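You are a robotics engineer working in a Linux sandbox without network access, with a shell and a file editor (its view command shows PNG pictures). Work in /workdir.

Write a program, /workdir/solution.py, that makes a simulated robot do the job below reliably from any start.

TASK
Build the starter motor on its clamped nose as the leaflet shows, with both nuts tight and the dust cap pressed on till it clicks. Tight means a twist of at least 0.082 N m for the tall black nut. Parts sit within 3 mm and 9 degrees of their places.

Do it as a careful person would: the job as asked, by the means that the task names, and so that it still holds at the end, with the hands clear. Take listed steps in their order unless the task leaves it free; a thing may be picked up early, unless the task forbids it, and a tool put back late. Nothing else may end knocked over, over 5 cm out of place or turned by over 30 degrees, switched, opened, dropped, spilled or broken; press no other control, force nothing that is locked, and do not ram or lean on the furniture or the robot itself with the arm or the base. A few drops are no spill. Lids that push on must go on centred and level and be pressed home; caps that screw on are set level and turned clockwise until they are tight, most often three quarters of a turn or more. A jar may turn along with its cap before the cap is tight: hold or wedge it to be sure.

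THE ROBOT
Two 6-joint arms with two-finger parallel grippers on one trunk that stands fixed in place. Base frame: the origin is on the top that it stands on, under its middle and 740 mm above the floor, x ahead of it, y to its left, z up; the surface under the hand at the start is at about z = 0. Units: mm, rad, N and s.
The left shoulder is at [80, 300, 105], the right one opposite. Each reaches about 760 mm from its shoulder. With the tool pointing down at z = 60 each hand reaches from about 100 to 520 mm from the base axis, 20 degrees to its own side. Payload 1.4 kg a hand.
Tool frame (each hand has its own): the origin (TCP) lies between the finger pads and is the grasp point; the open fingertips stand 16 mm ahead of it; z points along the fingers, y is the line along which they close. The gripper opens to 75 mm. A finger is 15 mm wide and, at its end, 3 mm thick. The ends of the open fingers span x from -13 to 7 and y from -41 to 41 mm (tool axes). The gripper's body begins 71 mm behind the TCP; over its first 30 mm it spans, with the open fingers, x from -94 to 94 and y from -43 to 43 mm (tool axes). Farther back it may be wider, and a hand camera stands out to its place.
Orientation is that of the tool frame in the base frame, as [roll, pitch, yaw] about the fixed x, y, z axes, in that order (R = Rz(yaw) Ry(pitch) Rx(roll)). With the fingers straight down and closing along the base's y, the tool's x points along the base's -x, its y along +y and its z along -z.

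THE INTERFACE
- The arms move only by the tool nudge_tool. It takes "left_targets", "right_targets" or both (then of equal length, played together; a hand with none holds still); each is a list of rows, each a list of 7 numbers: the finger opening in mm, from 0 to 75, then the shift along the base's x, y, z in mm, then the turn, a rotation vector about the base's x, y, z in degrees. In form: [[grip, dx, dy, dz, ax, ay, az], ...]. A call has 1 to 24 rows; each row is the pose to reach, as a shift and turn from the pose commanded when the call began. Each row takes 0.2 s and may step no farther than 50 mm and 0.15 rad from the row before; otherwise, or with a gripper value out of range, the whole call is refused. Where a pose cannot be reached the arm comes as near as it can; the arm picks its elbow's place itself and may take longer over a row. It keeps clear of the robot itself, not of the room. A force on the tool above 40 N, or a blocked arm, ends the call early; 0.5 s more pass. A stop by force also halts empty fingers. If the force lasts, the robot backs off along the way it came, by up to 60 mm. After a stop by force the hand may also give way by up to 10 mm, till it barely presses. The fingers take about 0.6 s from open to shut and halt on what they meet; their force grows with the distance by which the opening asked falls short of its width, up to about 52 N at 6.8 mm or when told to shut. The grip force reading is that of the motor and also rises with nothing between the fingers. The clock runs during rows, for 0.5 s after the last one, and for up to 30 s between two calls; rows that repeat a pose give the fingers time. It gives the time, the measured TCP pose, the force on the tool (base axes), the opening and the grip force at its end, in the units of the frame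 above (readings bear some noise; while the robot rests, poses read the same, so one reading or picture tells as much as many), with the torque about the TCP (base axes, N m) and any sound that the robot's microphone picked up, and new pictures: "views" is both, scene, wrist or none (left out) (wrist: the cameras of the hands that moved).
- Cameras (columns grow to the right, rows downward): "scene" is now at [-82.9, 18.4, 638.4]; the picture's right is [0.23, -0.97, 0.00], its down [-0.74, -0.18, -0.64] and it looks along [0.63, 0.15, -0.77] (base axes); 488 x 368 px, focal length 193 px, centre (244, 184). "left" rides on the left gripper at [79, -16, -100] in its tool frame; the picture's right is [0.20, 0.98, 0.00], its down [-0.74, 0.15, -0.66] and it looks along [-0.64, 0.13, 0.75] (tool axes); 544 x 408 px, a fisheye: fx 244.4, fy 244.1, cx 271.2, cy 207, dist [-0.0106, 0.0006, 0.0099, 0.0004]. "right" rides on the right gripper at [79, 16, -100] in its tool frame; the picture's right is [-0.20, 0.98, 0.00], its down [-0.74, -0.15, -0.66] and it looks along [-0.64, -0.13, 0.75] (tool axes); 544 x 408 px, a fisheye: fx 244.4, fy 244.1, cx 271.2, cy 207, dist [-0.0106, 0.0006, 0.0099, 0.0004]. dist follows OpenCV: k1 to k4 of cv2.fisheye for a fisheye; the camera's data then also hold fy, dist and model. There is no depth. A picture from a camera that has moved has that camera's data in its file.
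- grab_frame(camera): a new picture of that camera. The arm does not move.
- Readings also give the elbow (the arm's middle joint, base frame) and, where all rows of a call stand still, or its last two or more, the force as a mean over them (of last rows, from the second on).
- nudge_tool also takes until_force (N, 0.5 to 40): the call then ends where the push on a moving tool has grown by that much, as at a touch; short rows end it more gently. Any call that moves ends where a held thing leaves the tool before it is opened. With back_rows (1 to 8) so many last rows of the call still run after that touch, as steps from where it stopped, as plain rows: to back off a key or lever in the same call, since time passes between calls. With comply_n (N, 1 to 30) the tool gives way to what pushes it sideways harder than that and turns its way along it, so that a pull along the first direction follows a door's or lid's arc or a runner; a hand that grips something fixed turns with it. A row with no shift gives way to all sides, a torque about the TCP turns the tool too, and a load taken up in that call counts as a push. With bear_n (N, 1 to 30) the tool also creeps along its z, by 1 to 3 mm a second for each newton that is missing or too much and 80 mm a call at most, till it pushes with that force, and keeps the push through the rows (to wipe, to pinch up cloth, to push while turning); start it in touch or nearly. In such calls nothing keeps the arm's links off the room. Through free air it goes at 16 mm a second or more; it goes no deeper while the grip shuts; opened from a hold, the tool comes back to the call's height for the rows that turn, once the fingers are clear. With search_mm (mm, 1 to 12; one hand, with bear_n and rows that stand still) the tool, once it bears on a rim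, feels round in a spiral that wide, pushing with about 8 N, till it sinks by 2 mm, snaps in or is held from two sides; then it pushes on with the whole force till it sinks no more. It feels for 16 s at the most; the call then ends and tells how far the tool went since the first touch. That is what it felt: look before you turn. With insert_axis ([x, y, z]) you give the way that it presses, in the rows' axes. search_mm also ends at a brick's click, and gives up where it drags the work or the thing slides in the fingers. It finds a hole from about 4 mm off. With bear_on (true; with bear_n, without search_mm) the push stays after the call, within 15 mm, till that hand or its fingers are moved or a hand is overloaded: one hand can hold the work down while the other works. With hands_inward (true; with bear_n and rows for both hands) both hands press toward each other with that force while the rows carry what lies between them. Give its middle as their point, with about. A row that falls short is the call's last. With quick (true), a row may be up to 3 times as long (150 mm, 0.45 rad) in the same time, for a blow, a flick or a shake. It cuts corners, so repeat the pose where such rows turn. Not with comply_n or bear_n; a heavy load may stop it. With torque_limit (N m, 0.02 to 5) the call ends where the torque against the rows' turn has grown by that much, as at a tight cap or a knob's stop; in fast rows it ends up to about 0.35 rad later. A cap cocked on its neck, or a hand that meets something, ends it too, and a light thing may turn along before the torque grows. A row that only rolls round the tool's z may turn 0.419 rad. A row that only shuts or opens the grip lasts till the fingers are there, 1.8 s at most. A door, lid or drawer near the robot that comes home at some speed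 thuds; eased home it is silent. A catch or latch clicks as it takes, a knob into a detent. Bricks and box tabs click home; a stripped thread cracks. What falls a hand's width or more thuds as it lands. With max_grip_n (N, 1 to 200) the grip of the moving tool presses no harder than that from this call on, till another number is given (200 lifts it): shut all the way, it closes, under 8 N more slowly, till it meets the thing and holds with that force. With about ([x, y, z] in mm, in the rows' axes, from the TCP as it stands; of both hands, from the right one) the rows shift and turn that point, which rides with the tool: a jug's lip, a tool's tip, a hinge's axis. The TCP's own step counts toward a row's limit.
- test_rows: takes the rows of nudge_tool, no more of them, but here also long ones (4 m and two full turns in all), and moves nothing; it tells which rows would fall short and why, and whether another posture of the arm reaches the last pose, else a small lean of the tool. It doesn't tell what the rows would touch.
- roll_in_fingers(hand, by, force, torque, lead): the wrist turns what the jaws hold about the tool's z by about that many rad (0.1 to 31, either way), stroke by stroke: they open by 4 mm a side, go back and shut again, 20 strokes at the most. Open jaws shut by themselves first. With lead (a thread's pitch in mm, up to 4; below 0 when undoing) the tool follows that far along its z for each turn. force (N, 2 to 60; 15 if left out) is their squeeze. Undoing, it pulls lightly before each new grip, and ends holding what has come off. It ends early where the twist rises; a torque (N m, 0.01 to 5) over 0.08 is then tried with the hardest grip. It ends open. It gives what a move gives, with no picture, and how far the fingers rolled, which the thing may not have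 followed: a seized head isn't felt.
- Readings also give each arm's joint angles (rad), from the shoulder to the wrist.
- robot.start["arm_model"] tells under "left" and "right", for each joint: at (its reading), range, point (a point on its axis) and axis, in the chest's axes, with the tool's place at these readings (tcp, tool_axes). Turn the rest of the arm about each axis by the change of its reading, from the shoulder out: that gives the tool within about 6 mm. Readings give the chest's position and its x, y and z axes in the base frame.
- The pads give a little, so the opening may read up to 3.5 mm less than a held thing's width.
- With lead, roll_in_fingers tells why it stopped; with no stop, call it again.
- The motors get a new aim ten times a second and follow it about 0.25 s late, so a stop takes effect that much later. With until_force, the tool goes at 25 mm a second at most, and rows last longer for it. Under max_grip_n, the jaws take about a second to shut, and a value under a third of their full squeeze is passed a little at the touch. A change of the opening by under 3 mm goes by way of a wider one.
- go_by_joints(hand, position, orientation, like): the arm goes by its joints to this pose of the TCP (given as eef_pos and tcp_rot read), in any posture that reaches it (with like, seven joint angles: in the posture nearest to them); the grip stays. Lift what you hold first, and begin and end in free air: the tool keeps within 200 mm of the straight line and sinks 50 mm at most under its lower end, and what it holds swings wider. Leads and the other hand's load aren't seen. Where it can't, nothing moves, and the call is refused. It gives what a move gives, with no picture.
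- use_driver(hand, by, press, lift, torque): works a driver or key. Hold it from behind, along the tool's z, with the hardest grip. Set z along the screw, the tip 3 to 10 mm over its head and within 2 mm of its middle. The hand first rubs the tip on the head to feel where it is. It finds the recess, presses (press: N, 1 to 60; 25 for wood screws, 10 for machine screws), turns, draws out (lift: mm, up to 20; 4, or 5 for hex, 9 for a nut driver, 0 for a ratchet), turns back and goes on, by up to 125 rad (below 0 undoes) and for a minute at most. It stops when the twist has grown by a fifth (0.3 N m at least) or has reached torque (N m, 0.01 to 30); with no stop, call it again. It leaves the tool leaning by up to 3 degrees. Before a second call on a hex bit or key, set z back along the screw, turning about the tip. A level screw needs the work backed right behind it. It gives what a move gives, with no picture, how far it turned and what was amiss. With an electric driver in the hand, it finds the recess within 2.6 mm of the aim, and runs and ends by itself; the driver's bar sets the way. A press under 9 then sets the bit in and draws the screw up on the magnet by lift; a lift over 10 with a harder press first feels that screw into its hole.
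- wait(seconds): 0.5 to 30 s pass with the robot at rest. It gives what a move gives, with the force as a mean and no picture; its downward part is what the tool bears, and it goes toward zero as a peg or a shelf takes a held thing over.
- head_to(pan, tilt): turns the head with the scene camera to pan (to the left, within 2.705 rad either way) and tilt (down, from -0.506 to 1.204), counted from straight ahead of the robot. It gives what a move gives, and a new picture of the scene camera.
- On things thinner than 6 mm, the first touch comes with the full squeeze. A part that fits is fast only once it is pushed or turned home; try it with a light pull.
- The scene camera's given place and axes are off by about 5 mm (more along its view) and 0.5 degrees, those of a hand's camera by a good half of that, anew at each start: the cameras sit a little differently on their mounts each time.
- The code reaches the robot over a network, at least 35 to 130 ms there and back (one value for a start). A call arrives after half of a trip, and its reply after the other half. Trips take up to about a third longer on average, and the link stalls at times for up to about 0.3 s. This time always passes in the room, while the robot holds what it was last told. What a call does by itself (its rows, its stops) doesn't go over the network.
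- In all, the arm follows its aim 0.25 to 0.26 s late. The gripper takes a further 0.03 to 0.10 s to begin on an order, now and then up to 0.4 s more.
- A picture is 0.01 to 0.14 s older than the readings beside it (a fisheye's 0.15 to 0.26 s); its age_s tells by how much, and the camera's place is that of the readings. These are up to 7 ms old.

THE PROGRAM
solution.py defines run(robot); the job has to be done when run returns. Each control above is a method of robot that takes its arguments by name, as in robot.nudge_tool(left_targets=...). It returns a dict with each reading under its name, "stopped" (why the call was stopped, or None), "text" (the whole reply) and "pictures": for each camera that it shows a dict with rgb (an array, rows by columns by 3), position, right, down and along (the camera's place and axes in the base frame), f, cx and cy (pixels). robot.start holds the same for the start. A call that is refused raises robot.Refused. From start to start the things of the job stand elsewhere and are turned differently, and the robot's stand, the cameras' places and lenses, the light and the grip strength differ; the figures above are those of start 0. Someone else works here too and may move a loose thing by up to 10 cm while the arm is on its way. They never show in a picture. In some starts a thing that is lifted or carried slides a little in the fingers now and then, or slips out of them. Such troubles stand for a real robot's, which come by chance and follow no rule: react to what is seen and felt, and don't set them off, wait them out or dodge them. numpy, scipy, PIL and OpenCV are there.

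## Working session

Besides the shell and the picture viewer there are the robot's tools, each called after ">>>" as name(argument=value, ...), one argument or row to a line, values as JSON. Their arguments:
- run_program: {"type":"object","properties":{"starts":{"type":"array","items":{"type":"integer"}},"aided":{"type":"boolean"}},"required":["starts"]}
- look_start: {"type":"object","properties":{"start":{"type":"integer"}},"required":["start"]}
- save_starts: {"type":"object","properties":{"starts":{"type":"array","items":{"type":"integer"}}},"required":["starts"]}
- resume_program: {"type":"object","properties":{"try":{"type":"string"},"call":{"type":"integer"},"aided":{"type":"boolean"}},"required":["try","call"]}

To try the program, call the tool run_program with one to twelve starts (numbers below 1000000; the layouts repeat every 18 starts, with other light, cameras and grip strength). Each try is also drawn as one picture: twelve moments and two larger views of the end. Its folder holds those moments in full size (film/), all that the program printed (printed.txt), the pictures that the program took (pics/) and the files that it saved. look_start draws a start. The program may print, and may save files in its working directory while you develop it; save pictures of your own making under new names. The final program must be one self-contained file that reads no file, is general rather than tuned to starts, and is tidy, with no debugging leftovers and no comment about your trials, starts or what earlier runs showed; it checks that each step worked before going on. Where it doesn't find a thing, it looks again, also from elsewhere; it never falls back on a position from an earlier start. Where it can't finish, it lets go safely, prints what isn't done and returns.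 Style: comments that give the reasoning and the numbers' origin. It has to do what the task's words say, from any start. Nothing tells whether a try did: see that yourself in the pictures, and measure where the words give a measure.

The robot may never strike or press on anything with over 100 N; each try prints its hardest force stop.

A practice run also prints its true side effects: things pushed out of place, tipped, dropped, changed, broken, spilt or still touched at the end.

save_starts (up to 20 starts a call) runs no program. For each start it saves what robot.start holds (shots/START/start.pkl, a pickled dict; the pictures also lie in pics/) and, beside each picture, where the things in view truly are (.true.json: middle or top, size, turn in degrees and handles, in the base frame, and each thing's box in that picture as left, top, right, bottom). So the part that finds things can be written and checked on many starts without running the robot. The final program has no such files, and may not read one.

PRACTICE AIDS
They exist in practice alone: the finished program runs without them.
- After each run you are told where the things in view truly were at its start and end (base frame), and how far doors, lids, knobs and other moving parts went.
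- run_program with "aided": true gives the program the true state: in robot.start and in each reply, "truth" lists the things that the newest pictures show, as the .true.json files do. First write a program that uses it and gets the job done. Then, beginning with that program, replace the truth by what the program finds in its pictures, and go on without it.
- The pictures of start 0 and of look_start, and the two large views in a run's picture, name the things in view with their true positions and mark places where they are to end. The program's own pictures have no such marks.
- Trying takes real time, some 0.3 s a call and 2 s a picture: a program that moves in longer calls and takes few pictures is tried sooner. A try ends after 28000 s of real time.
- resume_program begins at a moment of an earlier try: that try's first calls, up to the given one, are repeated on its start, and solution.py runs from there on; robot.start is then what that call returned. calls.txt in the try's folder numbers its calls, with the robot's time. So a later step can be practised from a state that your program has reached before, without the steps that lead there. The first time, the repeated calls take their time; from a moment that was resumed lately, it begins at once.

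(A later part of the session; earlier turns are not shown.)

```bash
cd /workdir/dev && ls && wc -l src/*.py && cat build.py && cat src/a_geometry.py src/b_shapes.py
```

```text
S.py
ba.py
base.py
build.py
dv.py
e1.py
ed.py
errmodel.py
exp1.py
exp2.py
exp3.py
gt.py
l.py
lk.py
m.py
offs.py
old_views_with_mosaic.py
over.py
p.py
pick_survey.py
pk.py
refine_poses.py
shp.py
src
surv.py
t.py
t10.py
t11.py
t12.py
t13.py
t14.py
t15.py
t16.py
t17.py
t2.py
t3.py
t4.py
t5.py
t6.py
t7.py
t8.py
t9.py
t_find.py
t_load.py
t_seat.py
util.py
wrap.py
x.py
x1.py
x2.py
x3.py
x_lib.py
z.py
   217 src/a_geometry.py
   141 src/b_shapes.py
   134 src/c_parts.py
   218 src/d_views.py
   145 src/e_fit.py
   144 src/f_find.py
   248 src/g_arm.py
   203 src/h_plan.py
   258 src/i_fit.py
   129 src/j_nut.py
   377 src/k_job.py
  2214 total
"""usage: build.py [final | devfile.py [KEY=VALUE ...]]"""
import sys,glob,os
D=os.path.dirname(os.path.abspath(__file__))
def source(): return ''.join(open(f).read() for f in sorted(glob.glob(D+'/src/*.py'))).rstrip()+'\n'
if __name__=='__main__':
    s=source(); open(D+'/S.py','w').write(s)
    if len(sys.argv)>1:
        if sys.argv[1]!='final':
            s+='\n\nOPT=dict(%s)\n'%','.join(sys.argv[2:])+open(D+'/'+sys.argv[1]).read()
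        open(D+'/../solution.py','w').write(s)
"""Builds the starter motor on its clamped nose.

The arms read their own pose only to about a centimetre, while the parts fit with half a
millimetre of play. So the program first calibrates both arms on the mottled bench top and maps
it, and from then on steers by the hand cameras: outline models of the part and of the motor are
fitted to the same picture, and the hand makes good the difference. Touch tells how deep a part
went. Lengths are in mm and angles in rad; a pose is a 4x4 matrix in the frame of the map, whose
plane z = 0 is the bench top.
"""
import itertools
from collections import Counter, namedtuple
from contextlib import suppress

import cv2
import numpy as np
from scipy.spatial import ConvexHull, KDTree
from scipy.spatial.transform import Rotation

# ---------------------------------------------------------------------------------------------
# Poses
# ---------------------------------------------------------------------------------------------
X, Y, Z = 0, 1, 2
DEG = np.pi / 180


def shift(x=0.0, y=0.0, z=0.0):
    """A translation; arrays give a stack of poses, here and in the functions below."""
    pose = np.tile(np.eye(4), np.broadcast(x, y, z).shape + (1, 1))
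    pose[..., X, 3], pose[..., Y, 3], pose[..., Z, 3] = x, y, z
    return pose


def turn(axis, angle):
    pose = np.tile(np.eye(4), np.shape(angle) + (1, 1))
    i, j = (axis + 1) % 3, (axis + 2) % 3
    pose[..., i, i] = pose[..., j, j] = np.cos(angle)
    pose[..., j, i] = np.sin(angle)
    pose[..., i, j] = -pose[..., j, i]
    return pose


def inverse(pose):
    return np.linalg.inv(pose)


def apply(pose, points):
    return np.asarray(points, float) @ pose[:3, :3].T + pose[:3, 3]


def from_vector(vector):
    """The pose for a shift and a rotation vector."""
    pose = shift(*vector[:3])
    pose[:3, :3] = cv2.Rodrigues(np.array(vector[3:], float))[0]
    return pose


def difference(to, start):
    """Shift and rotation vector, in the map's axes, that lead from one pose to another."""
    rotation = to[..., :3, :3] @ np.swapaxes(start[..., :3, :3], -1, -2)
    return np.concatenate([to[..., :3, 3] - start[..., :3, 3],
                           Rotation.from_matrix(rotation).as_rotvec()], -1)


def moved(pose, step):
    """The reverse of difference()."""
    return about(pose[:3, 3], from_vector(step)) @ pose


def about(point, move):
    """The same move with its turn taken about a point."""
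    return shift(*point) @ move @ shift(*-point)


def length(vectors):
    return np.linalg.norm(vectors, axis=-1)


def unit(vectors):
    return vectors / (length(vectors)[..., None] + 1e-12)


def yaw_of(pose):
    return np.arctan2(pose[Y, X], pose[X, X])


def tilt_of(pose):
    return np.arccos(np.clip(pose[Z, Z], -1, 1))


def hand_pose(heading, lean):
    """Fingers down, their tips swung toward the heading by the lean; the camera trails."""
    return turn(Z, heading) @ turn(Y, np.pi - lean)


# ---------------------------------------------------------------------------------------------
# Kinematics. The lengths and ranges are those of robot.start["arm_model"], restated for the
# arm stretched straight up, so that both arms share them. The elbow is kept a little bent, which
# leaves a centimetre of reach in hand.
# ---------------------------------------------------------------------------------------------
SHOULDER = np.array([60.1, 300.0, 105.0])
AXES = (Z, Y, Y, Y, X, Z)
LINKS = shift([20.2, 0, -60, 0, 0, 44.05], 0, [0, 264, 244.8, 73.9, 0, 166.35])
JOINT_MIN = np.array([-2.583, -1.536, 0.6, -1.536, -1.536, -2.059])
JOINT_MAX = np.array([2.583, 2.059, 3.054, 1.536, 1.536, 2.059])


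def chain(base, joints):
    """The frames at the six joints and, last, that of the tool."""
    frames = [np.broadcast_to(base, joints.shape[:-1] + (4, 4))]
    for i, axis in enumerate(AXES):
        frames.append(frames[-1] @ turn(axis, joints[..., i]) @ LINKS[i])
    return np.stack(frames, -3)


def solve_joints(base, tool):
    """Joint angles for a tool pose, elbow up; NaN beyond the arm's length.

    The last two axes meet in the plane of the arm, which leaves a planar two-link problem."""
    wrist = inverse(base) @ tool @ inverse(LINKS[5])
    swing = np.arctan2(wrist[..., Y, 3], wrist[..., X, 3])
    wrist = inverse(LINKS[0]) @ turn(Z, -swing) @ wrist
    pitch = np.arctan2(wrist[..., X, Z], wrist[..., Z, Z]) % (2 * np.pi)
    out = wrist[..., X, 3] - LINKS[3, Z, 3] * np.sin(pitch)
    up = wrist[..., Z, 3] - LINKS[3, Z, 3] * np.cos(pitch)
    upper, fore = length(LINKS[1:3, :3, 3])
    with np.errstate(invalid="ignore"):
        bend = np.arccos((out ** 2 + up ** 2 - upper ** 2 - fore ** 2) / (2 * upper * fore))
    shoulder = np.arctan2(out, up) - np.arctan2(fore * np.sin(bend), upper + fore * np.cos(bend))
    elbow = bend - np.arctan2(LINKS[2, X, 3], LINKS[2, Z, 3])
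    return np.stack([swing, shoulder, elbow, pitch - shoulder - elbow,
                     -np.arcsin(np.clip(wrist[..., Y, Z], -1, 1)),
                     np.arctan2(wrist[..., Y, X], wrist[..., Y, Y])], -1)


def gravity_torques(joints):
    """N m on each joint, for rough link masses; the calibration scales their effect."""
    frames = chain(np.eye(4), joints)
    at = frames[:, :3, 3]
    centres = np.vstack([(at[:5] + at[1:6]) / 2, apply(frames[6], [-25, 0, -95])])
    weights = np.outer([0, 1.3, 0.9, 0.46, 0.37, 0.8], [0, 0, -9.81e-3])
    return np.array([np.cross(centres[i:] - at[i], weights[i:]).sum(0) @ frames[i, :3, axis]
                     for i, axis in enumerate(AXES)])


class ArmModel:
    """Where an arm truly is, given its readings.

    Its errors: zero offsets of the joints, the seat of the base, the seat of the camera, the
    joints' give per N m, and the slack of the wrist joints, which falls to the loaded side."""
    OFFSET, BASE, MOUNT, GIVE, SLACK = (slice(i, i + 6) for i in range(0, 30, 6))
    USUAL = np.r_[np.zeros(6), 0, 0, 0, 0, -0.015, 0, np.zeros(6),
                  0, 0.0007, 0.0003, 0.0037, 0.002, 0.002, 0, 0, 0, [0.0023] * 3]
    SPREAD = np.r_[0.025, 0.01, 0.01, 0.025, 0.025, 0.025, 2, 2, 2, 0.006, 0.006, 0,
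                   [2.5] * 3, [0.003] * 3, 0, 0.0003, 0.0003, [0.0015] * 3, 0, 0, 0, [0.001] * 3]
    # What no calibration removes: above all the first joint's slack, which gravity doesn't load.
    SCATTER = np.array([0.0022, 0.0008, 0.0008, 0.001, 0.0015, 0.0015])

    def __init__(self, side, mount):
        self.nominal_base = shift(*SHOULDER * (1, 1 if side == "left" else -1, 1))
        self.nominal_mount = mount
        self.errors = self.USUAL.copy()
        self.doubt = np.diag(self.SPREAD)       # columns: the errors' one-sigma directions

    def base(self, errors=None):
        return self.nominal_base @ from_vector((self.errors if errors is None else errors)[self.BASE])

    def mount(self, errors=None):
        return self.nominal_mount @ from_vector((self.errors if errors is None else errors)[self.MOUNT])

    def bend(self, torques, errors):
        return (errors[self.OFFSET] + errors[self.GIVE] * torques
                + errors[self.SLACK] * np.tanh(torques / 0.1))

    def true_joints(self, read):
        return read + self.bend(gravity_torques(read), self.errors)

    def read_joints(self, true):
        guess = true - self.errors[self.OFFSET]
        return true - self.bend(gravity_torques(guess), self.errors)

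    def camera(self, read, scatter=0.0):
        return chain(self.base(), self.true_joints(read) + scatter)[6] @ self.mount()

    def camera_doubt(self, read):
        """How the camera moves for one sigma of each doubt, and then of each joint's scatter."""
        small = 1e-3
        torques = gravity_torques(read)
        trials = self.errors + small * np.vstack([self.doubt.T, np.zeros((6, len(self.errors)))])
        joints = np.array([read + self.bend(torques, errors) for errors in trials])
        joints[-6:] += small * np.diag(self.SCATTER)
        tools = chain(np.array([self.base(errors) for errors in trials]), joints)[:, 6]
        cameras = tools @ np.array([self.mount(errors) for errors in trials])
        return difference(cameras, self.camera(read)).T / small


class Lens:
    """OpenCV's fisheye model."""

    def __init__(self, picture):
        self.focal = np.array([picture["f"], picture["fy"]])
        self.centre = np.array([picture["cx"], picture["cy"]])
        self.stretch = np.r_[picture["dist"][::-1], 1]

    def project(self, points):
        radius = np.hypot(points[..., X], points[..., Y]) + 1e-9
        angle = np.arctan2(radius, points[..., Z])
        scale = angle * np.polyval(self.stretch, angle ** 2) / radius
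        return points[..., :2] * scale[..., None] * self.focal + self.centre

    def rays(self, pixels):
        flat = (pixels - self.centre) / self.focal
        angle = radius = length(flat)
        for _ in range(6):
            angle = radius / np.polyval(self.stretch, angle ** 2)
        return np.concatenate([unit(flat) * np.sin(angle)[..., None], np.cos(angle)[..., None]], -1)


# ---------------------------------------------------------------------------------------------
# Shapes
# ---------------------------------------------------------------------------------------------
class Solid:
    """A convex body."""

    def __init__(self, corners):
        self.corners = np.array(corners, float)
        planes = np.unique(ConvexHull(self.corners).equations.round(5), axis=0)
        self.normals, self.offsets = planes[:, :3].T, planes[:, 3]
        self.low, self.high = self.corners.min(0), self.corners.max(0)

    def distance(self, points):
        """Never more than the true distance; negative inside."""
        return (points @ self.normals + self.offsets).max(-1)

    def crossing(self, points, eye):
        """At which fractions of their way the lines from the points to the eye enter and leave."""
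        rate = (eye - points) @ self.normals + 1e-9
        at = -(points @ self.normals + self.offsets + 0.03) / rate
        return np.where(rate < 0, at, 0).max(1).clip(0), np.where(rate > 0, at, 1).min(1)

    def hides(self, points, eye):
        return np.less(*self.crossing(points, eye))


def block(xs, ys, zs):
    return list(itertools.product(xs, ys, zs))


def outline(circles, count):
    """Corners of the convex line round some circles (x, y, radius), counter-clockwise."""
    circles = np.array(circles, float)
    angles = (np.arange(count) + 0.01) * 2 * np.pi / count
    outward = np.c_[np.cos(angles), np.sin(angles)]
    touched = circles[(outward @ circles[:, :2].T + circles[:, 2]).argmax(1)]
    corners = touched[:, :2] + touched[:, 2:] * outward
    return corners[length(corners - np.roll(corners, 1, 0)) > 1e-6]


def along_outline(circles, spacing, z):
    """Evenly spaced points on that line at the height z, and its directions there."""
    corners = outline(circles, 120)
    corners = np.c_[corners, np.full(len(corners), z)]
    sides = np.roll(corners, -1, 0) - corners
    run = np.r_[0, np.cumsum(length(sides))]
    count = max(6, round(run[-1] / spacing))
    places = (np.arange(count) + 0.5) * run[-1] / count
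    side = np.searchsorted(run, places) - 1
    return corners[side] + unit(sides[side]) * (places - run[side])[:, None], unit(sides[side])


class Prism(Solid):
    """An upright prism round some circles, with round holes. A bare number stands for a circle
    about the axis; marks are the radii of rings that show on its top."""

    def __init__(self, circles, bottom, top, holes=(), marks=(), show_foot=True, show_rim=True, spacing=None):
        self.circles = np.array([(0, 0, circles)] if np.isscalar(circles) else circles, float)
        self.holes = [(0, 0, hole) if np.isscalar(hole) else hole for hole in holes]
        self.bottom, self.top, self.show_rim = bottom, top, show_rim
        self.rim = outline(self.circles, 120)
        super().__init__([(*corner, z) for corner in outline(self.circles, 24) for z in (bottom, top)])
        self.spacing = spacing or np.clip(length(self.high - self.low) / 35, 0.8, 3)
        self.width = np.ptp(self.corners @ self.normals[:, abs(self.normals[Z]) < 0.5], axis=0).min()
        lines = [(self.circles, top, 1, 1), (self.circles, bottom, 1, -1)][:show_rim * (1 + show_foot)]
        lines += [([hole], z, -1, up) for hole in self.holes for z, up in ((top, 1), (bottom, -1))]
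        lines += [([(0, 0, mark)], top, 0, 1) for mark in marks]
        rows = [np.zeros((0, 10))]
        for line, z, outward, up in lines:
            points, directions = along_outline(line, self.spacing, z)
            rows.append(np.c_[points, directions, outward * np.cross(directions, [0, 0, 1]),
                              np.full(len(points), up)])
        self.points, self.directions, self.wall_normals, self.up = np.split(np.vstack(rows), [3, 6, 9], 1)

    def hides(self, points, eye):
        crossings = self.crossing(points, eye)
        hidden = np.less(*crossings)
        ends = np.array([points + (eye - points) * at[:, None] for at in crossings])
        for *centre, radius in self.holes:
            hidden &= length(ends[..., :2] - centre).max(0) > radius + 0.03
        return hidden

    def edges(self, eye):
        """Points on its edges and contour as seen from the eye, and the lines' directions."""
        if length(eye) > 150 * self.width:          # under two pixels wide
            return np.zeros((2, 0, 3))
        sight = eye - self.points
        # Where a wall looks thinner than about four pixels, its crease blurs into the contour.
        crease = ((sight * self.wall_normals).sum(1) > 0) & (sight[:, Z] * self.up[:, 0] > 0)
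        thin = (self.top - self.bottom) * (sight * self.wall_normals).sum(1) < 0.015 * length(sight) ** 2
        uprights = self.rim
        if self.circles[0, 2] > 0:
            spokes = self.rim - eye[:2]
            ahead = spokes.mean(0)
            bearing = np.arctan2(spokes @ (-ahead[Y], ahead[X]), spokes @ ahead)
            uprights = self.rim[[bearing.argmin(), bearing.argmax()]]
        heights = np.arange(self.bottom + 1, self.top - 0.9, self.spacing) if self.show_rim else []
        walls = np.c_[np.repeat(uprights, len(heights), 0), np.tile(heights, len(uprights))]
        keep = ~(crease & thin)
        return (np.vstack([self.points[keep], walls]),
                np.vstack([self.directions[keep], np.tile([0, 0, 1.0], (len(walls), 1))]))

    def skin(self):
        """Points on its wall, some 5 mm apart."""
        heights = np.linspace(self.top, self.bottom, 1 + int((self.top - self.bottom + 2) / 6))
        return np.vstack([along_outline(self.circles, 5, z)[0] for z in heights])

    def lid(self):
        """Points just under its top, where it is so wide that a finger could land within the wall."""
        points = np.array(block(*(np.arange(self.low[axis], self.high[axis], 3) for axis in (X, Y)), [self.top - 1]))
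        keep = (points @ self.normals + self.offsets)[:, abs(self.normals[Z]) < 0.5].max(1) < -2
        for *centre, radius in self.holes:
            keep &= length(points[:, :2] - centre) > radius
        return points[keep]


STUD = 36.0     # from the motor's axis to either stud, along the x of the nose


def at_studs(radius):
    return [(STUD, 0, radius), (-STUD, 0, radius)]


def flange(radius, ear):
    return [(0, 0, radius)] + at_studs(ear)


def rectangle(xs, ys, angle=0.0):
    return apply(turn(Z, angle), block(xs, ys, [0]))


def hand_solids(gap, mount):
    """The fingers, the gripper's body, its motor and the camera on its stalk, in tool axes."""
    finger = np.array(block((-6, 6), (0, 2.5), [16]) + block((-83, 7), (0, 24), [-58])
                      + block((-83, 7), (0, 6), [-70])) + (0, gap / 2, 0)
    motor = [(*corner, z) for corner in outline([(-44, 0, 34)], 8) for z in (-90, -200)]
    camera = [*apply(mount, block((-10, 10), (-10, 10), (-22, -1))), *block([-20], (-8, 8), (-135, -115))]
    return [Solid(finger), Solid(finger * (1, -1, 1)), Solid(block((-94, 8), (-44, 44), (-92, -67))),
            Solid(motor), Solid(camera)]
```

```bash
cd /workdir/dev && cat src/c_parts.py src/d_views.py
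```

```text
# ---------------------------------------------------------------------------------------------
# The parts. Sizes and colours were measured in close pictures. Each stands on z = 0 the way up
# that it goes in.
# ---------------------------------------------------------------------------------------------
class Kind:
    """What a part looks like.

    paint:    the ranges of lightness, warmth and greenness (see TONES) of its telling colours
    share:    how much of the part shows that colour, at the least
    clarity:  how clear its outline is; polished round sides mirror the bench and fade into it
    level:    the height at which the colour lies, if not half way up
    symmetry: how often it repeats round its axis; 0 if it is round
    rack:     what it is laid out on, and how high"""

    def __init__(self, name, prisms, paint=None, share=0.65, clarity=1.0, level=None, symmetry=0, rack=None):
        self.name, self.prisms, self.symmetry, self.rack = name, prisms, symmetry, rack
        self.paint, self.share, self.clarity = paint, share, clarity
        corners = np.vstack([prism.corners for prism in prisms])
        self.hull = corners[ConvexHull(corners).vertices]
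        self.height = corners[:, Z].max()
        self.radius = length(corners[:, :2]).max()
        self.middle = np.array([0, 0, self.height / 2])
        self.mark = self.middle if level is None else np.array([0, 0, level])
        self.size = length(corners - self.middle).max()
        self.skin = np.vstack([prism.skin() for prism in prisms])
        self.bulk = np.vstack([self.skin, *(prism.lid() for prism in prisms if prism.bottom < 4)])

    def painted(self, tones, glow=0.0):
        return np.any([cv2.inRange(np.float32(tones), low, high + (0, glow, 0))
                       for low, high in np.reshape(self.paint, (-1, 3, 2)).swapaxes(1, 2)], 0)

    def rests(self, dropped=False):
        """The ways that it can rest on the bench, with its colour over the origin; usual ones first.
        A squat part stays on its side only by chance, after it has dropped."""
        poses = [shift(z=self.rack[1])] if self.rack else []
        poses.append(np.eye(4))
        if self.height > (0.7 if dropped else 1.5) * self.radius and self is not NOSE:
            for roll in [0] + [np.pi / 2] * (self.symmetry == 2):
                lying = turn(Y, np.pi / 2) @ turn(Z, roll) @ shift(*-self.mark)
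                poses.append(shift(z=-apply(lying, self.hull)[:, Z].min()) @ lying)
        return poses


BRUSH_ANGLES = np.array([45, 135, 225, 315]) * DEG
BRUSH_HOLDER = [((12.2, 24.5), (4.45, 5.75)), ((12.2, 24.5), (-5.75, -4.45)), ((23.2, 24.5), (-4.45, 4.45))]
HEXAGON = [(6.9 * np.cos(angle), 6.9 * np.sin(angle), 0) for angle in np.arange(6) * 60 * DEG]

PEG = Kind("peg", [Prism(5.5, 0, 14), Prism(2.5, 14, 17)])
GASKET_REST = Kind("gasket rest", [Prism(rectangle((-46, 46), (-20, 20)), 0, 3),
                                   *(Prism(rectangle(bar, (-20, 20)), 3, 11) for bar in ((24, 32), (-32, -24)))])
HOLDER = Kind("armature holder", [Prism(rectangle((-30, 30), (-30, 30)), 0, 32, [5.1])],
              [(-0.25, 0.4), (0.5, 0.9), (0, 0.1)], level=32, symmetry=4)
NOSE = Kind("nose", [Prism(rectangle((-62, 62), (-45, 45)), 0, 6), Prism(30, 6, 22),
                     Prism(24, 22, 48, [5.1], show_foot=False), Prism(flange(28.6, 8.3), 44, 50, [14]),
                     Prism(19.2, 50, 53, [14]), Prism(15, 48, 53, [13.2], show_rim=False),
                     *(Prism([stud], 50, 144) for stud in at_studs(2.75))],
            [(-1.3, -0.1), (-0.45, -0.15), (-0.06, 0.01)], share=0.1, level=6, symmetry=2)
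LARGE_BEARING = Kind("large black bearing", [Prism(12.85, 0.2, 9.9, [5.4], [7.2, 10.7])],
                     [(-1.4, 0.5), (-0.035, 0.09), (-0.04, -0.004)], share=0.45, level=9)
GASKET = Kind("green starter gasket", [Prism(flange(28.1, 7.6), 0, 2, [20.6, *at_studs(3.4)])],
              [(-1, 0.5), (-0.3, 0.4), (0.15, 0.7)], symmetry=2, rack=(GASKET_REST, 11))
ARMATURE = Kind("starter armature", [Prism(4.7, 0, 27), Prism(14, 27, 71, show_rim=False),
                                     Prism(18.7, 35.4, 58.7), Prism(9.9, 72, 86, show_foot=False),
                                     Prism(6, 86, 87, show_foot=False), Prism(3.75, 87, 107, show_foot=False)],
                [(-1.3, 0.6), (0.3, 1.4), (-0.35, -0.1)], share=0.4, clarity=0.7, level=66)
CAN = Kind("black magnet can", [Prism(27, 0, 50, [20.3])], [(-4, -0.6), (-0.15, 0.1), (-0.08, 0.08)], share=0.55)
PLATE = Kind("brown brush plate", [Prism(flange(28.6, 7.7), 0, 3, [11, *at_studs(3.3)]),
                                   *(Prism(rectangle(*wall, angle), 3, 9, spacing=3)
                                     for angle in BRUSH_ANGLES for wall in BRUSH_HOLDER)],
             [(-1.2, 0.1), (0.4, 1.1), (-0.12, 0.15)], share=0.5, symmetry=2)
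BRUSH = Kind("carbon brush", [Prism(rectangle((-5.9, 5.9), (-3.9, 3.9)), 0, 14.8)],
             [(-1.9, -0.3), (0.075, 0.26), (-0.08, 0)], share=0.45, symmetry=2)
RED_WASHER = Kind("red thrust washer", [Prism(8.9, 0, 2, [4.25])],
                  [(-0.9, 0.3), (0.35, 1), (-0.5, -0.17)], rack=(PEG, 14))
COVER = Kind("alloy end cover", [Prism(28.5, 0, 19, [4.7]), Prism(flange(28.5, 9), 19, 23, [4.7, *at_studs(3.3)]),
                                 Prism(13.5, 23, 26.5, [11.6])],
             [(0.08, 0.9), (0, 0.11), (-0.03, 0.01)], level=23, symmetry=2)
SMALL_BEARING = Kind("small blue bearing", [Prism(10.85, 0.2, 8.9, [4.3], [6.2, 8.65])],
                     [(-0.6, 0.5), (-0.9, -0.1), (-0.16, -0.03)], share=0.4, level=9)
WASHER = Kind("steel stud washer", [Prism(8.35, 0, 2, [3.5])],       # over wood it looks warmer
              [[(-0.1, 1), (0.04, 0.25), (-0.03, 0.02)], [(0.05, 1), (0.003, 0.04), (-0.03, 0.002)]],
              share=0.45, clarity=0.8, rack=(PEG, 14))
NUT = Kind("tall black nut", [Prism(HEXAGON, 0, 11, [3.15])],
           [(-3, -0.5), (-0.16, 0.06), (-0.07, 0.04)], share=0.45, symmetry=6)
CAP = Kind("orange dust cap", [Prism(16.4, 0, 13.5)], [(-1.6, 0.3), (0.95, 2.6), (-0.14, 0.25)])
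BARE_METAL = (LARGE_BEARING, COVER, WASHER)


class Thing:
    def __init__(self, kind, pose):
        self.kind, self.pose = kind, pose

    @property
    def middle(self):
        return apply(self.pose, self.kind.middle)

    @property
    def lying(self):
        return bool(tilt_of(self.pose) > 0.8)

    @property
    def askew(self):
        return bool(0.04 < tilt_of(self.pose) <= 0.8)

    @property
    def fallen(self):
        """Whether it lies on its side, or is neither on its rack nor up on the motor."""
        return self.lying or bool(self.kind.rack and not self.racked and self.bottom < 45)

    @property
    def racked(self):
        return bool(self.kind.rack and abs(self.bottom - self.kind.rack[1]) < 1 and not self.askew)

    @property
    def bottom(self):
        return self.corners[:, Z].min()

    @property
    def corners(self):
        return apply(self.pose, self.kind.hull)

    @property
    def bulk(self):
        """Points to keep the hand away from."""
        return apply(self.pose, self.kind.bulk)

    def turned(self, move):
        return Thing(self.kind, self.pose @ about(self.kind.middle, move))

    def distance(self, points):
        points = apply(inverse(self.pose), points)
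        return np.min([prism.distance(points) for prism in self.kind.prisms], 0)


# ---------------------------------------------------------------------------------------------
# Pictures, and calibration on the bench top
# ---------------------------------------------------------------------------------------------
MAP_LOW, MAP_HIGH = np.array([-96.0, -720.0]), np.array([768.0, 720.0])    # all within reach
# Lightness, warmth (red over blue) and greenness, from the logarithms of red, green and blue.
# Shading and exposure change only the first; a colour cast adds a constant to the others.
TONES = np.float32([[1 / 3, 1 / 3, 1 / 3], [1, 0, -1], [-0.5, 1, -0.5]])


def map_grid(cell, z=0.0):
    """The middles of the map's cells, indexed by x, then y."""
    xs, ys = (np.arange(low + cell / 2, high, cell) for low, high in zip(MAP_LOW, MAP_HIGH))
    return np.stack(np.broadcast_arrays(xs[:, None], ys, z), -1)


def blur(image, sigma):
    image = np.asarray(image, np.float32)
    if sigma < 8:
        return cv2.GaussianBlur(image, (0, 0), sigma)
    small = cv2.resize(image, None, fx=0.25, fy=0.25, interpolation=cv2.INTER_AREA)
    return cv2.resize(blur(small, sigma / 4), image.shape[1::-1])


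def grown(mask, cells):
    """The mask, grown by so many cells or, below zero, shrunk."""
    disc = cv2.getStructuringElement(cv2.MORPH_ELLIPSE, (2 * abs(cells) + 1,) * 2)
    return (cv2.dilate if cells > 0 else cv2.erode)(mask.astype(np.uint8), disc) > 0


def sample(image, pixels, how=cv2.INTER_LINEAR):
    """The image's values at a 2-D array of pixel positions; zero outside it."""
    return cv2.remap(image, pixels.astype(np.float32), None, how)


def camera_pose(picture):
    pose = shift(*picture["position"])
    axes = np.array([picture[axis] for axis in ("right", "down", "along")]).T
    pose[:3, :3] = Rotation.from_matrix(axes).as_matrix()
    return pose


def edge_field(rgb):
    """The direction across the picture's edges as (cos, sin) of twice its angle, times up to 100
    for a clear edge. In clutter it averages to nothing."""
    image = blur(rgb, 0.6)
    across, down = (cv2.Sobel(image, -1, *order, scale=1 / 8) for order in ((1, 0), (0, 1)))
    energy = (across ** 2 + down ** 2).sum(2)
    field = np.dstack([(across ** 2 - down ** 2).sum(2), 2 * (across * down).sum(2)])
    return (100 * field / (cv2.dilate(energy, np.ones((3, 3))) + 40)[..., None]).astype(np.int8)


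class View:
    """A hand camera's picture and the best estimate of where it was taken."""

    def __init__(self, picture, model, gap):
        self.rgb = np.ascontiguousarray(picture["rgb"])
        self.lens, self.model, self.gap = Lens(picture), model, gap
        self.read = solve_joints(model.nominal_base, camera_pose(picture) @ inverse(model.nominal_mount))
        self.pose = model.camera(self.read)
        self.hand = hand_solids(gap, model.nominal_mount)[:4]
        self.clear = self.clear_pixels(margin=6).astype(np.uint8)
        self.tones = self.bench = None
        self.edges = edge_field(self.rgb)

    @property
    def eye(self):
        return self.pose[:3, 3]

    @property
    def tool(self):
        return self.pose @ inverse(self.model.mount())

    def project(self, points):
        return self.lens.project(apply(inverse(self.pose), points))

    def clear_pixels(self, margin):
        """The pixels inside the image circle that the hand doesn't cover."""
        step = 4
        rows, columns = self.rgb.shape[:2]
        pixels = np.stack(np.meshgrid(np.arange(1.5, columns, step), np.arange(1.5, rows, step)), -1)
        mount = self.model.mount()
        far = apply(mount, 500 * self.lens.rays(pixels.reshape(-1, 2)))
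        covered = np.any([solid.hides(far, mount[:3, 3]) for solid in self.hand], 0)
        covered = covered.reshape(pixels.shape[:2]) | (length(pixels - self.lens.centre) > columns / 2)
        return ~grown(np.kron(covered, np.ones((step, step), bool)), margin)

    def sees(self, points):
        pixels = self.project(points).reshape(1, -1, 2)
        return sample(self.clear, pixels, cv2.INTER_NEAREST).reshape(np.shape(points)[:-1]) > 0

    def raw_tones(self):
        return cv2.transform(np.log(blur(self.rgb, 0.8) + 4), TONES)

    def find_bench(self, tint):
        """Marks the pixels that show bare bench, and restates the tones as against the bench's.

        The bench's warmth varies by about 0.015; that of the greyest part lies 0.06 above it."""
        tones = self.raw_tones() - np.float32([0, *tint])
        bench = (self.clear > 0) & (abs(tones[..., 1]) < 0.035) & (abs(tones[..., 2]) < 0.02)
        tones[..., 0] -= np.median(tones[bench if bench.sum() > 500 else self.clear > 0, 0])
        bench = grown(bench & (abs(tones[..., 0] + 0.15) < 0.5), -1)[..., None]
        tones -= blur(tones * bench, 20) / (blur(bench[..., 0], 20)[..., None] + 0.01)
        self.tones = tones.astype(np.float16)
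        self.bench = (self.clear > 0) & (abs(tones + (0.1, 0, 0)) < (0.35, 0.04, 0.025)).all(2)

    def ground_pixels(self, cell, z=0.0):
        """Where the map's cells show in the picture, and how many mm a pixel spans there."""
        coarse = map_grid(6, z)
        size = ((MAP_HIGH - MAP_LOW)[::-1] / cell).round().astype(int)
        grain = length(coarse - self.eye) ** 2 / max(self.eye[Z] - z, 1) / self.lens.focal[0]
        return (cv2.resize(self.project(coarse).astype(np.float32), size),
                cv2.resize(grain.astype(np.float32), size))

    def texture(self, cell, rough):
        """The bench's mottling seen from straight above, and its sharpness (zero if unseen).

        A rough match may use the low things on the bench too, which show from farther off."""
        bench = grown(self.bench, -1)
        mask = grown(grown(bench, 24), -24) & self.clear if rough else grown(grown(bench, 3), -6)
        pixels, grain = self.ground_pixels(cell)
        seen = (sample(mask.astype(np.uint8), pixels, cv2.INTER_NEAREST) > 0) & (grain < 1.9 * cell)
        tones = self.tones.astype(np.float32).clip(-0.3, 0.3)
        shade = sample(blur(tones[..., 0] - tones[..., 1], 0.4 * cell / grain.min()), pixels) * seen
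        fine, broad = (blur(shade, sigma) / (blur(seen, sigma) + 1e-4) for sigma in (0.9, 4.5))
        return (128 + 900 * (fine - broad) * seen).clip(0, 255).astype(np.uint8), seen / grain


def best_match(image, patch):
    """The offset of the patch from the middle of the image, in cells; None if it isn't there."""
    scores = cv2.matchTemplate(image, patch, cv2.TM_CCOEFF_NORMED)
    i, j = np.unravel_index(scores.argmax(), scores.shape)
    if scores[i, j] < 0.62 or min(i, j) == 0 or max(i, j) == len(scores) - 1:
        return None
    near = scores[i - 1:i + 2, j - 1:j + 2].astype(float)
    twist = (near[0, 0] + near[2, 2] - near[0, 2] - near[2, 0]) / 4
    curvature = np.array([[near[:, 1] @ (1, -2, 1), twist], [twist, near[1] @ (1, -2, 1)]])
    if np.linalg.det(curvature) < 0.05 * np.trace(curvature) ** 2 + 1e-9:       # a mere line
        return None
    slope = np.array([near[2, 1] - near[0, 1], near[1, 2] - near[1, 0]]) / 2
    return np.array([i, j]) - len(scores) // 2 - np.linalg.solve(curvature, slope)


def match_textures(views, cell, search):
    """Spots of the bench seen in two views: the two views' numbers and the rays to each spot."""
    half, reach = 13, round(search / cell)
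    spots = np.argwhere(np.ones(map_grid(cell * half).shape[:2])) * half
    images, sharpness = [], []
    for view in views:
        image, sharp = view.texture(cell, rough=search > 20)
        whole = cv2.blur(np.float32(sharp > 0), (2 * half + 1,) * 2) > 0.85
        images.append(np.pad(image, half + reach, constant_values=128))
        sharpness.append((sharp * whole)[spots[:, 0], spots[:, 1]])
    pairs, cells = [], []
    for spot, sharp in zip(spots, np.transpose(sharpness)):
        first, *others = np.argsort(-sharp)[:max(1, np.count_nonzero(sharp))]
        window = tuple(slice(start, start + 2 * (half + reach) + 1) for start in spot)
        for other in others:
            offset = best_match(images[other][window], images[first][window][reach:-reach, reach:-reach])
            if offset is not None:
                pairs.append((first, other))
                cells.append((spot, spot + offset))
    pairs = np.array(pairs, int).reshape(-1, 2)
    ground = np.pad(MAP_LOW + (np.reshape(cells, (-1, 2, 2)) + 0.5) * cell, ((0, 0), (0, 0), (0, 1)))
    poses = np.array([view.pose for view in views])[pairs]
    return pairs, np.einsum("nkji,nkj->nki", poses[..., :3, :3], ground - poses[..., :3, 3])


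def calibrate(views, passes):
    """Adjusts the arms' errors and the views' places till they agree on the bench's mottling.

    Each pass gives the size of a cell, how far to search and the error to expect of a match."""
    models = list(dict.fromkeys(view.model for view in views))
    priors = [model.errors for model in models]
    size = len(ArmModel.USUAL)
    shared = np.arange(size * len(models)).reshape(-1, size)
    own = shared.size + np.arange(6 * len(views)).reshape(-1, 6)
    unknowns = np.zeros(shared.size + own.size)
    information = np.eye(len(unknowns))
    effects = np.zeros((len(views), 6, len(unknowns)))
    for cell, search, error in passes:
        for view, effect, columns in zip(views, effects, own):
            effect[:, np.r_[shared[models.index(view.model)], columns]] = view.model.camera_doubt(view.read)
        pairs, rays = match_textures(views, cell, search)
        if len(pairs) < 6:
            break
        for tolerance in np.geomspace(max(search / 2, error), error, 7):
            poses = np.array([view.pose for view in views])[pairs]
            sight = np.einsum("nkij,nkj->nki", poses[..., :3, :3], rays)
            sight *= -poses[..., Z, 3:] / sight[..., Z:]
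            ground = poses[..., :2, 3] + sight[..., :2]
            misses = ground[:, 0] - ground[:, 1]
            slide = np.eye(3)[:2] - sight[..., :2, None] / sight[..., Z:, None] * (0, 0, 1)
            slopes = np.zeros((len(pairs), 2, len(views), 6))
            for end, sign in enumerate((1, -1)):
                slopes[np.arange(len(pairs)), :, pairs[:, end]] = sign * np.concatenate(
                    [slide[:, end], np.cross(sight[:, end, None], slide[:, end])], -1)
            weights = np.repeat(1 / error / (1 + (length(misses) / tolerance) ** 2), 2)
            slopes = slopes.reshape(len(weights), -1) * weights[:, None]
            effect = effects.reshape(-1, len(unknowns))
            information = np.eye(len(unknowns)) + effect.T @ (slopes.T @ slopes) @ effect
            gradient = unknowns + effect.T @ (slopes.T @ (misses.ravel() * weights))
            unknowns -= np.linalg.solve(information, gradient)
            for model, prior, columns in zip(models, priors, shared):
                model.errors = prior + model.doubt @ unknowns[columns]
            for view, columns in zip(views, own):
                view.pose = view.model.camera(view.read, ArmModel.SCATTER * unknowns[columns])
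    for model, columns in zip(models, shared):
        model.doubt = model.doubt @ np.linalg.cholesky(inverse(information)[np.ix_(columns, columns)])


def bench_tint(views):
    """The bench's warmth and greenness in one camera: it fills most of the space before the robot."""
    ground = map_grid(12).reshape(-1, 3)
    ground = ground[(abs(ground[:, :2] - (290, 0)) < (150, 300)).all(1)]
    tones = [sample(view.raw_tones(), view.project(ground)[None])[0, view.sees(ground)] for view in views]
    return np.median(np.vstack(tones), 0)[1:]
```

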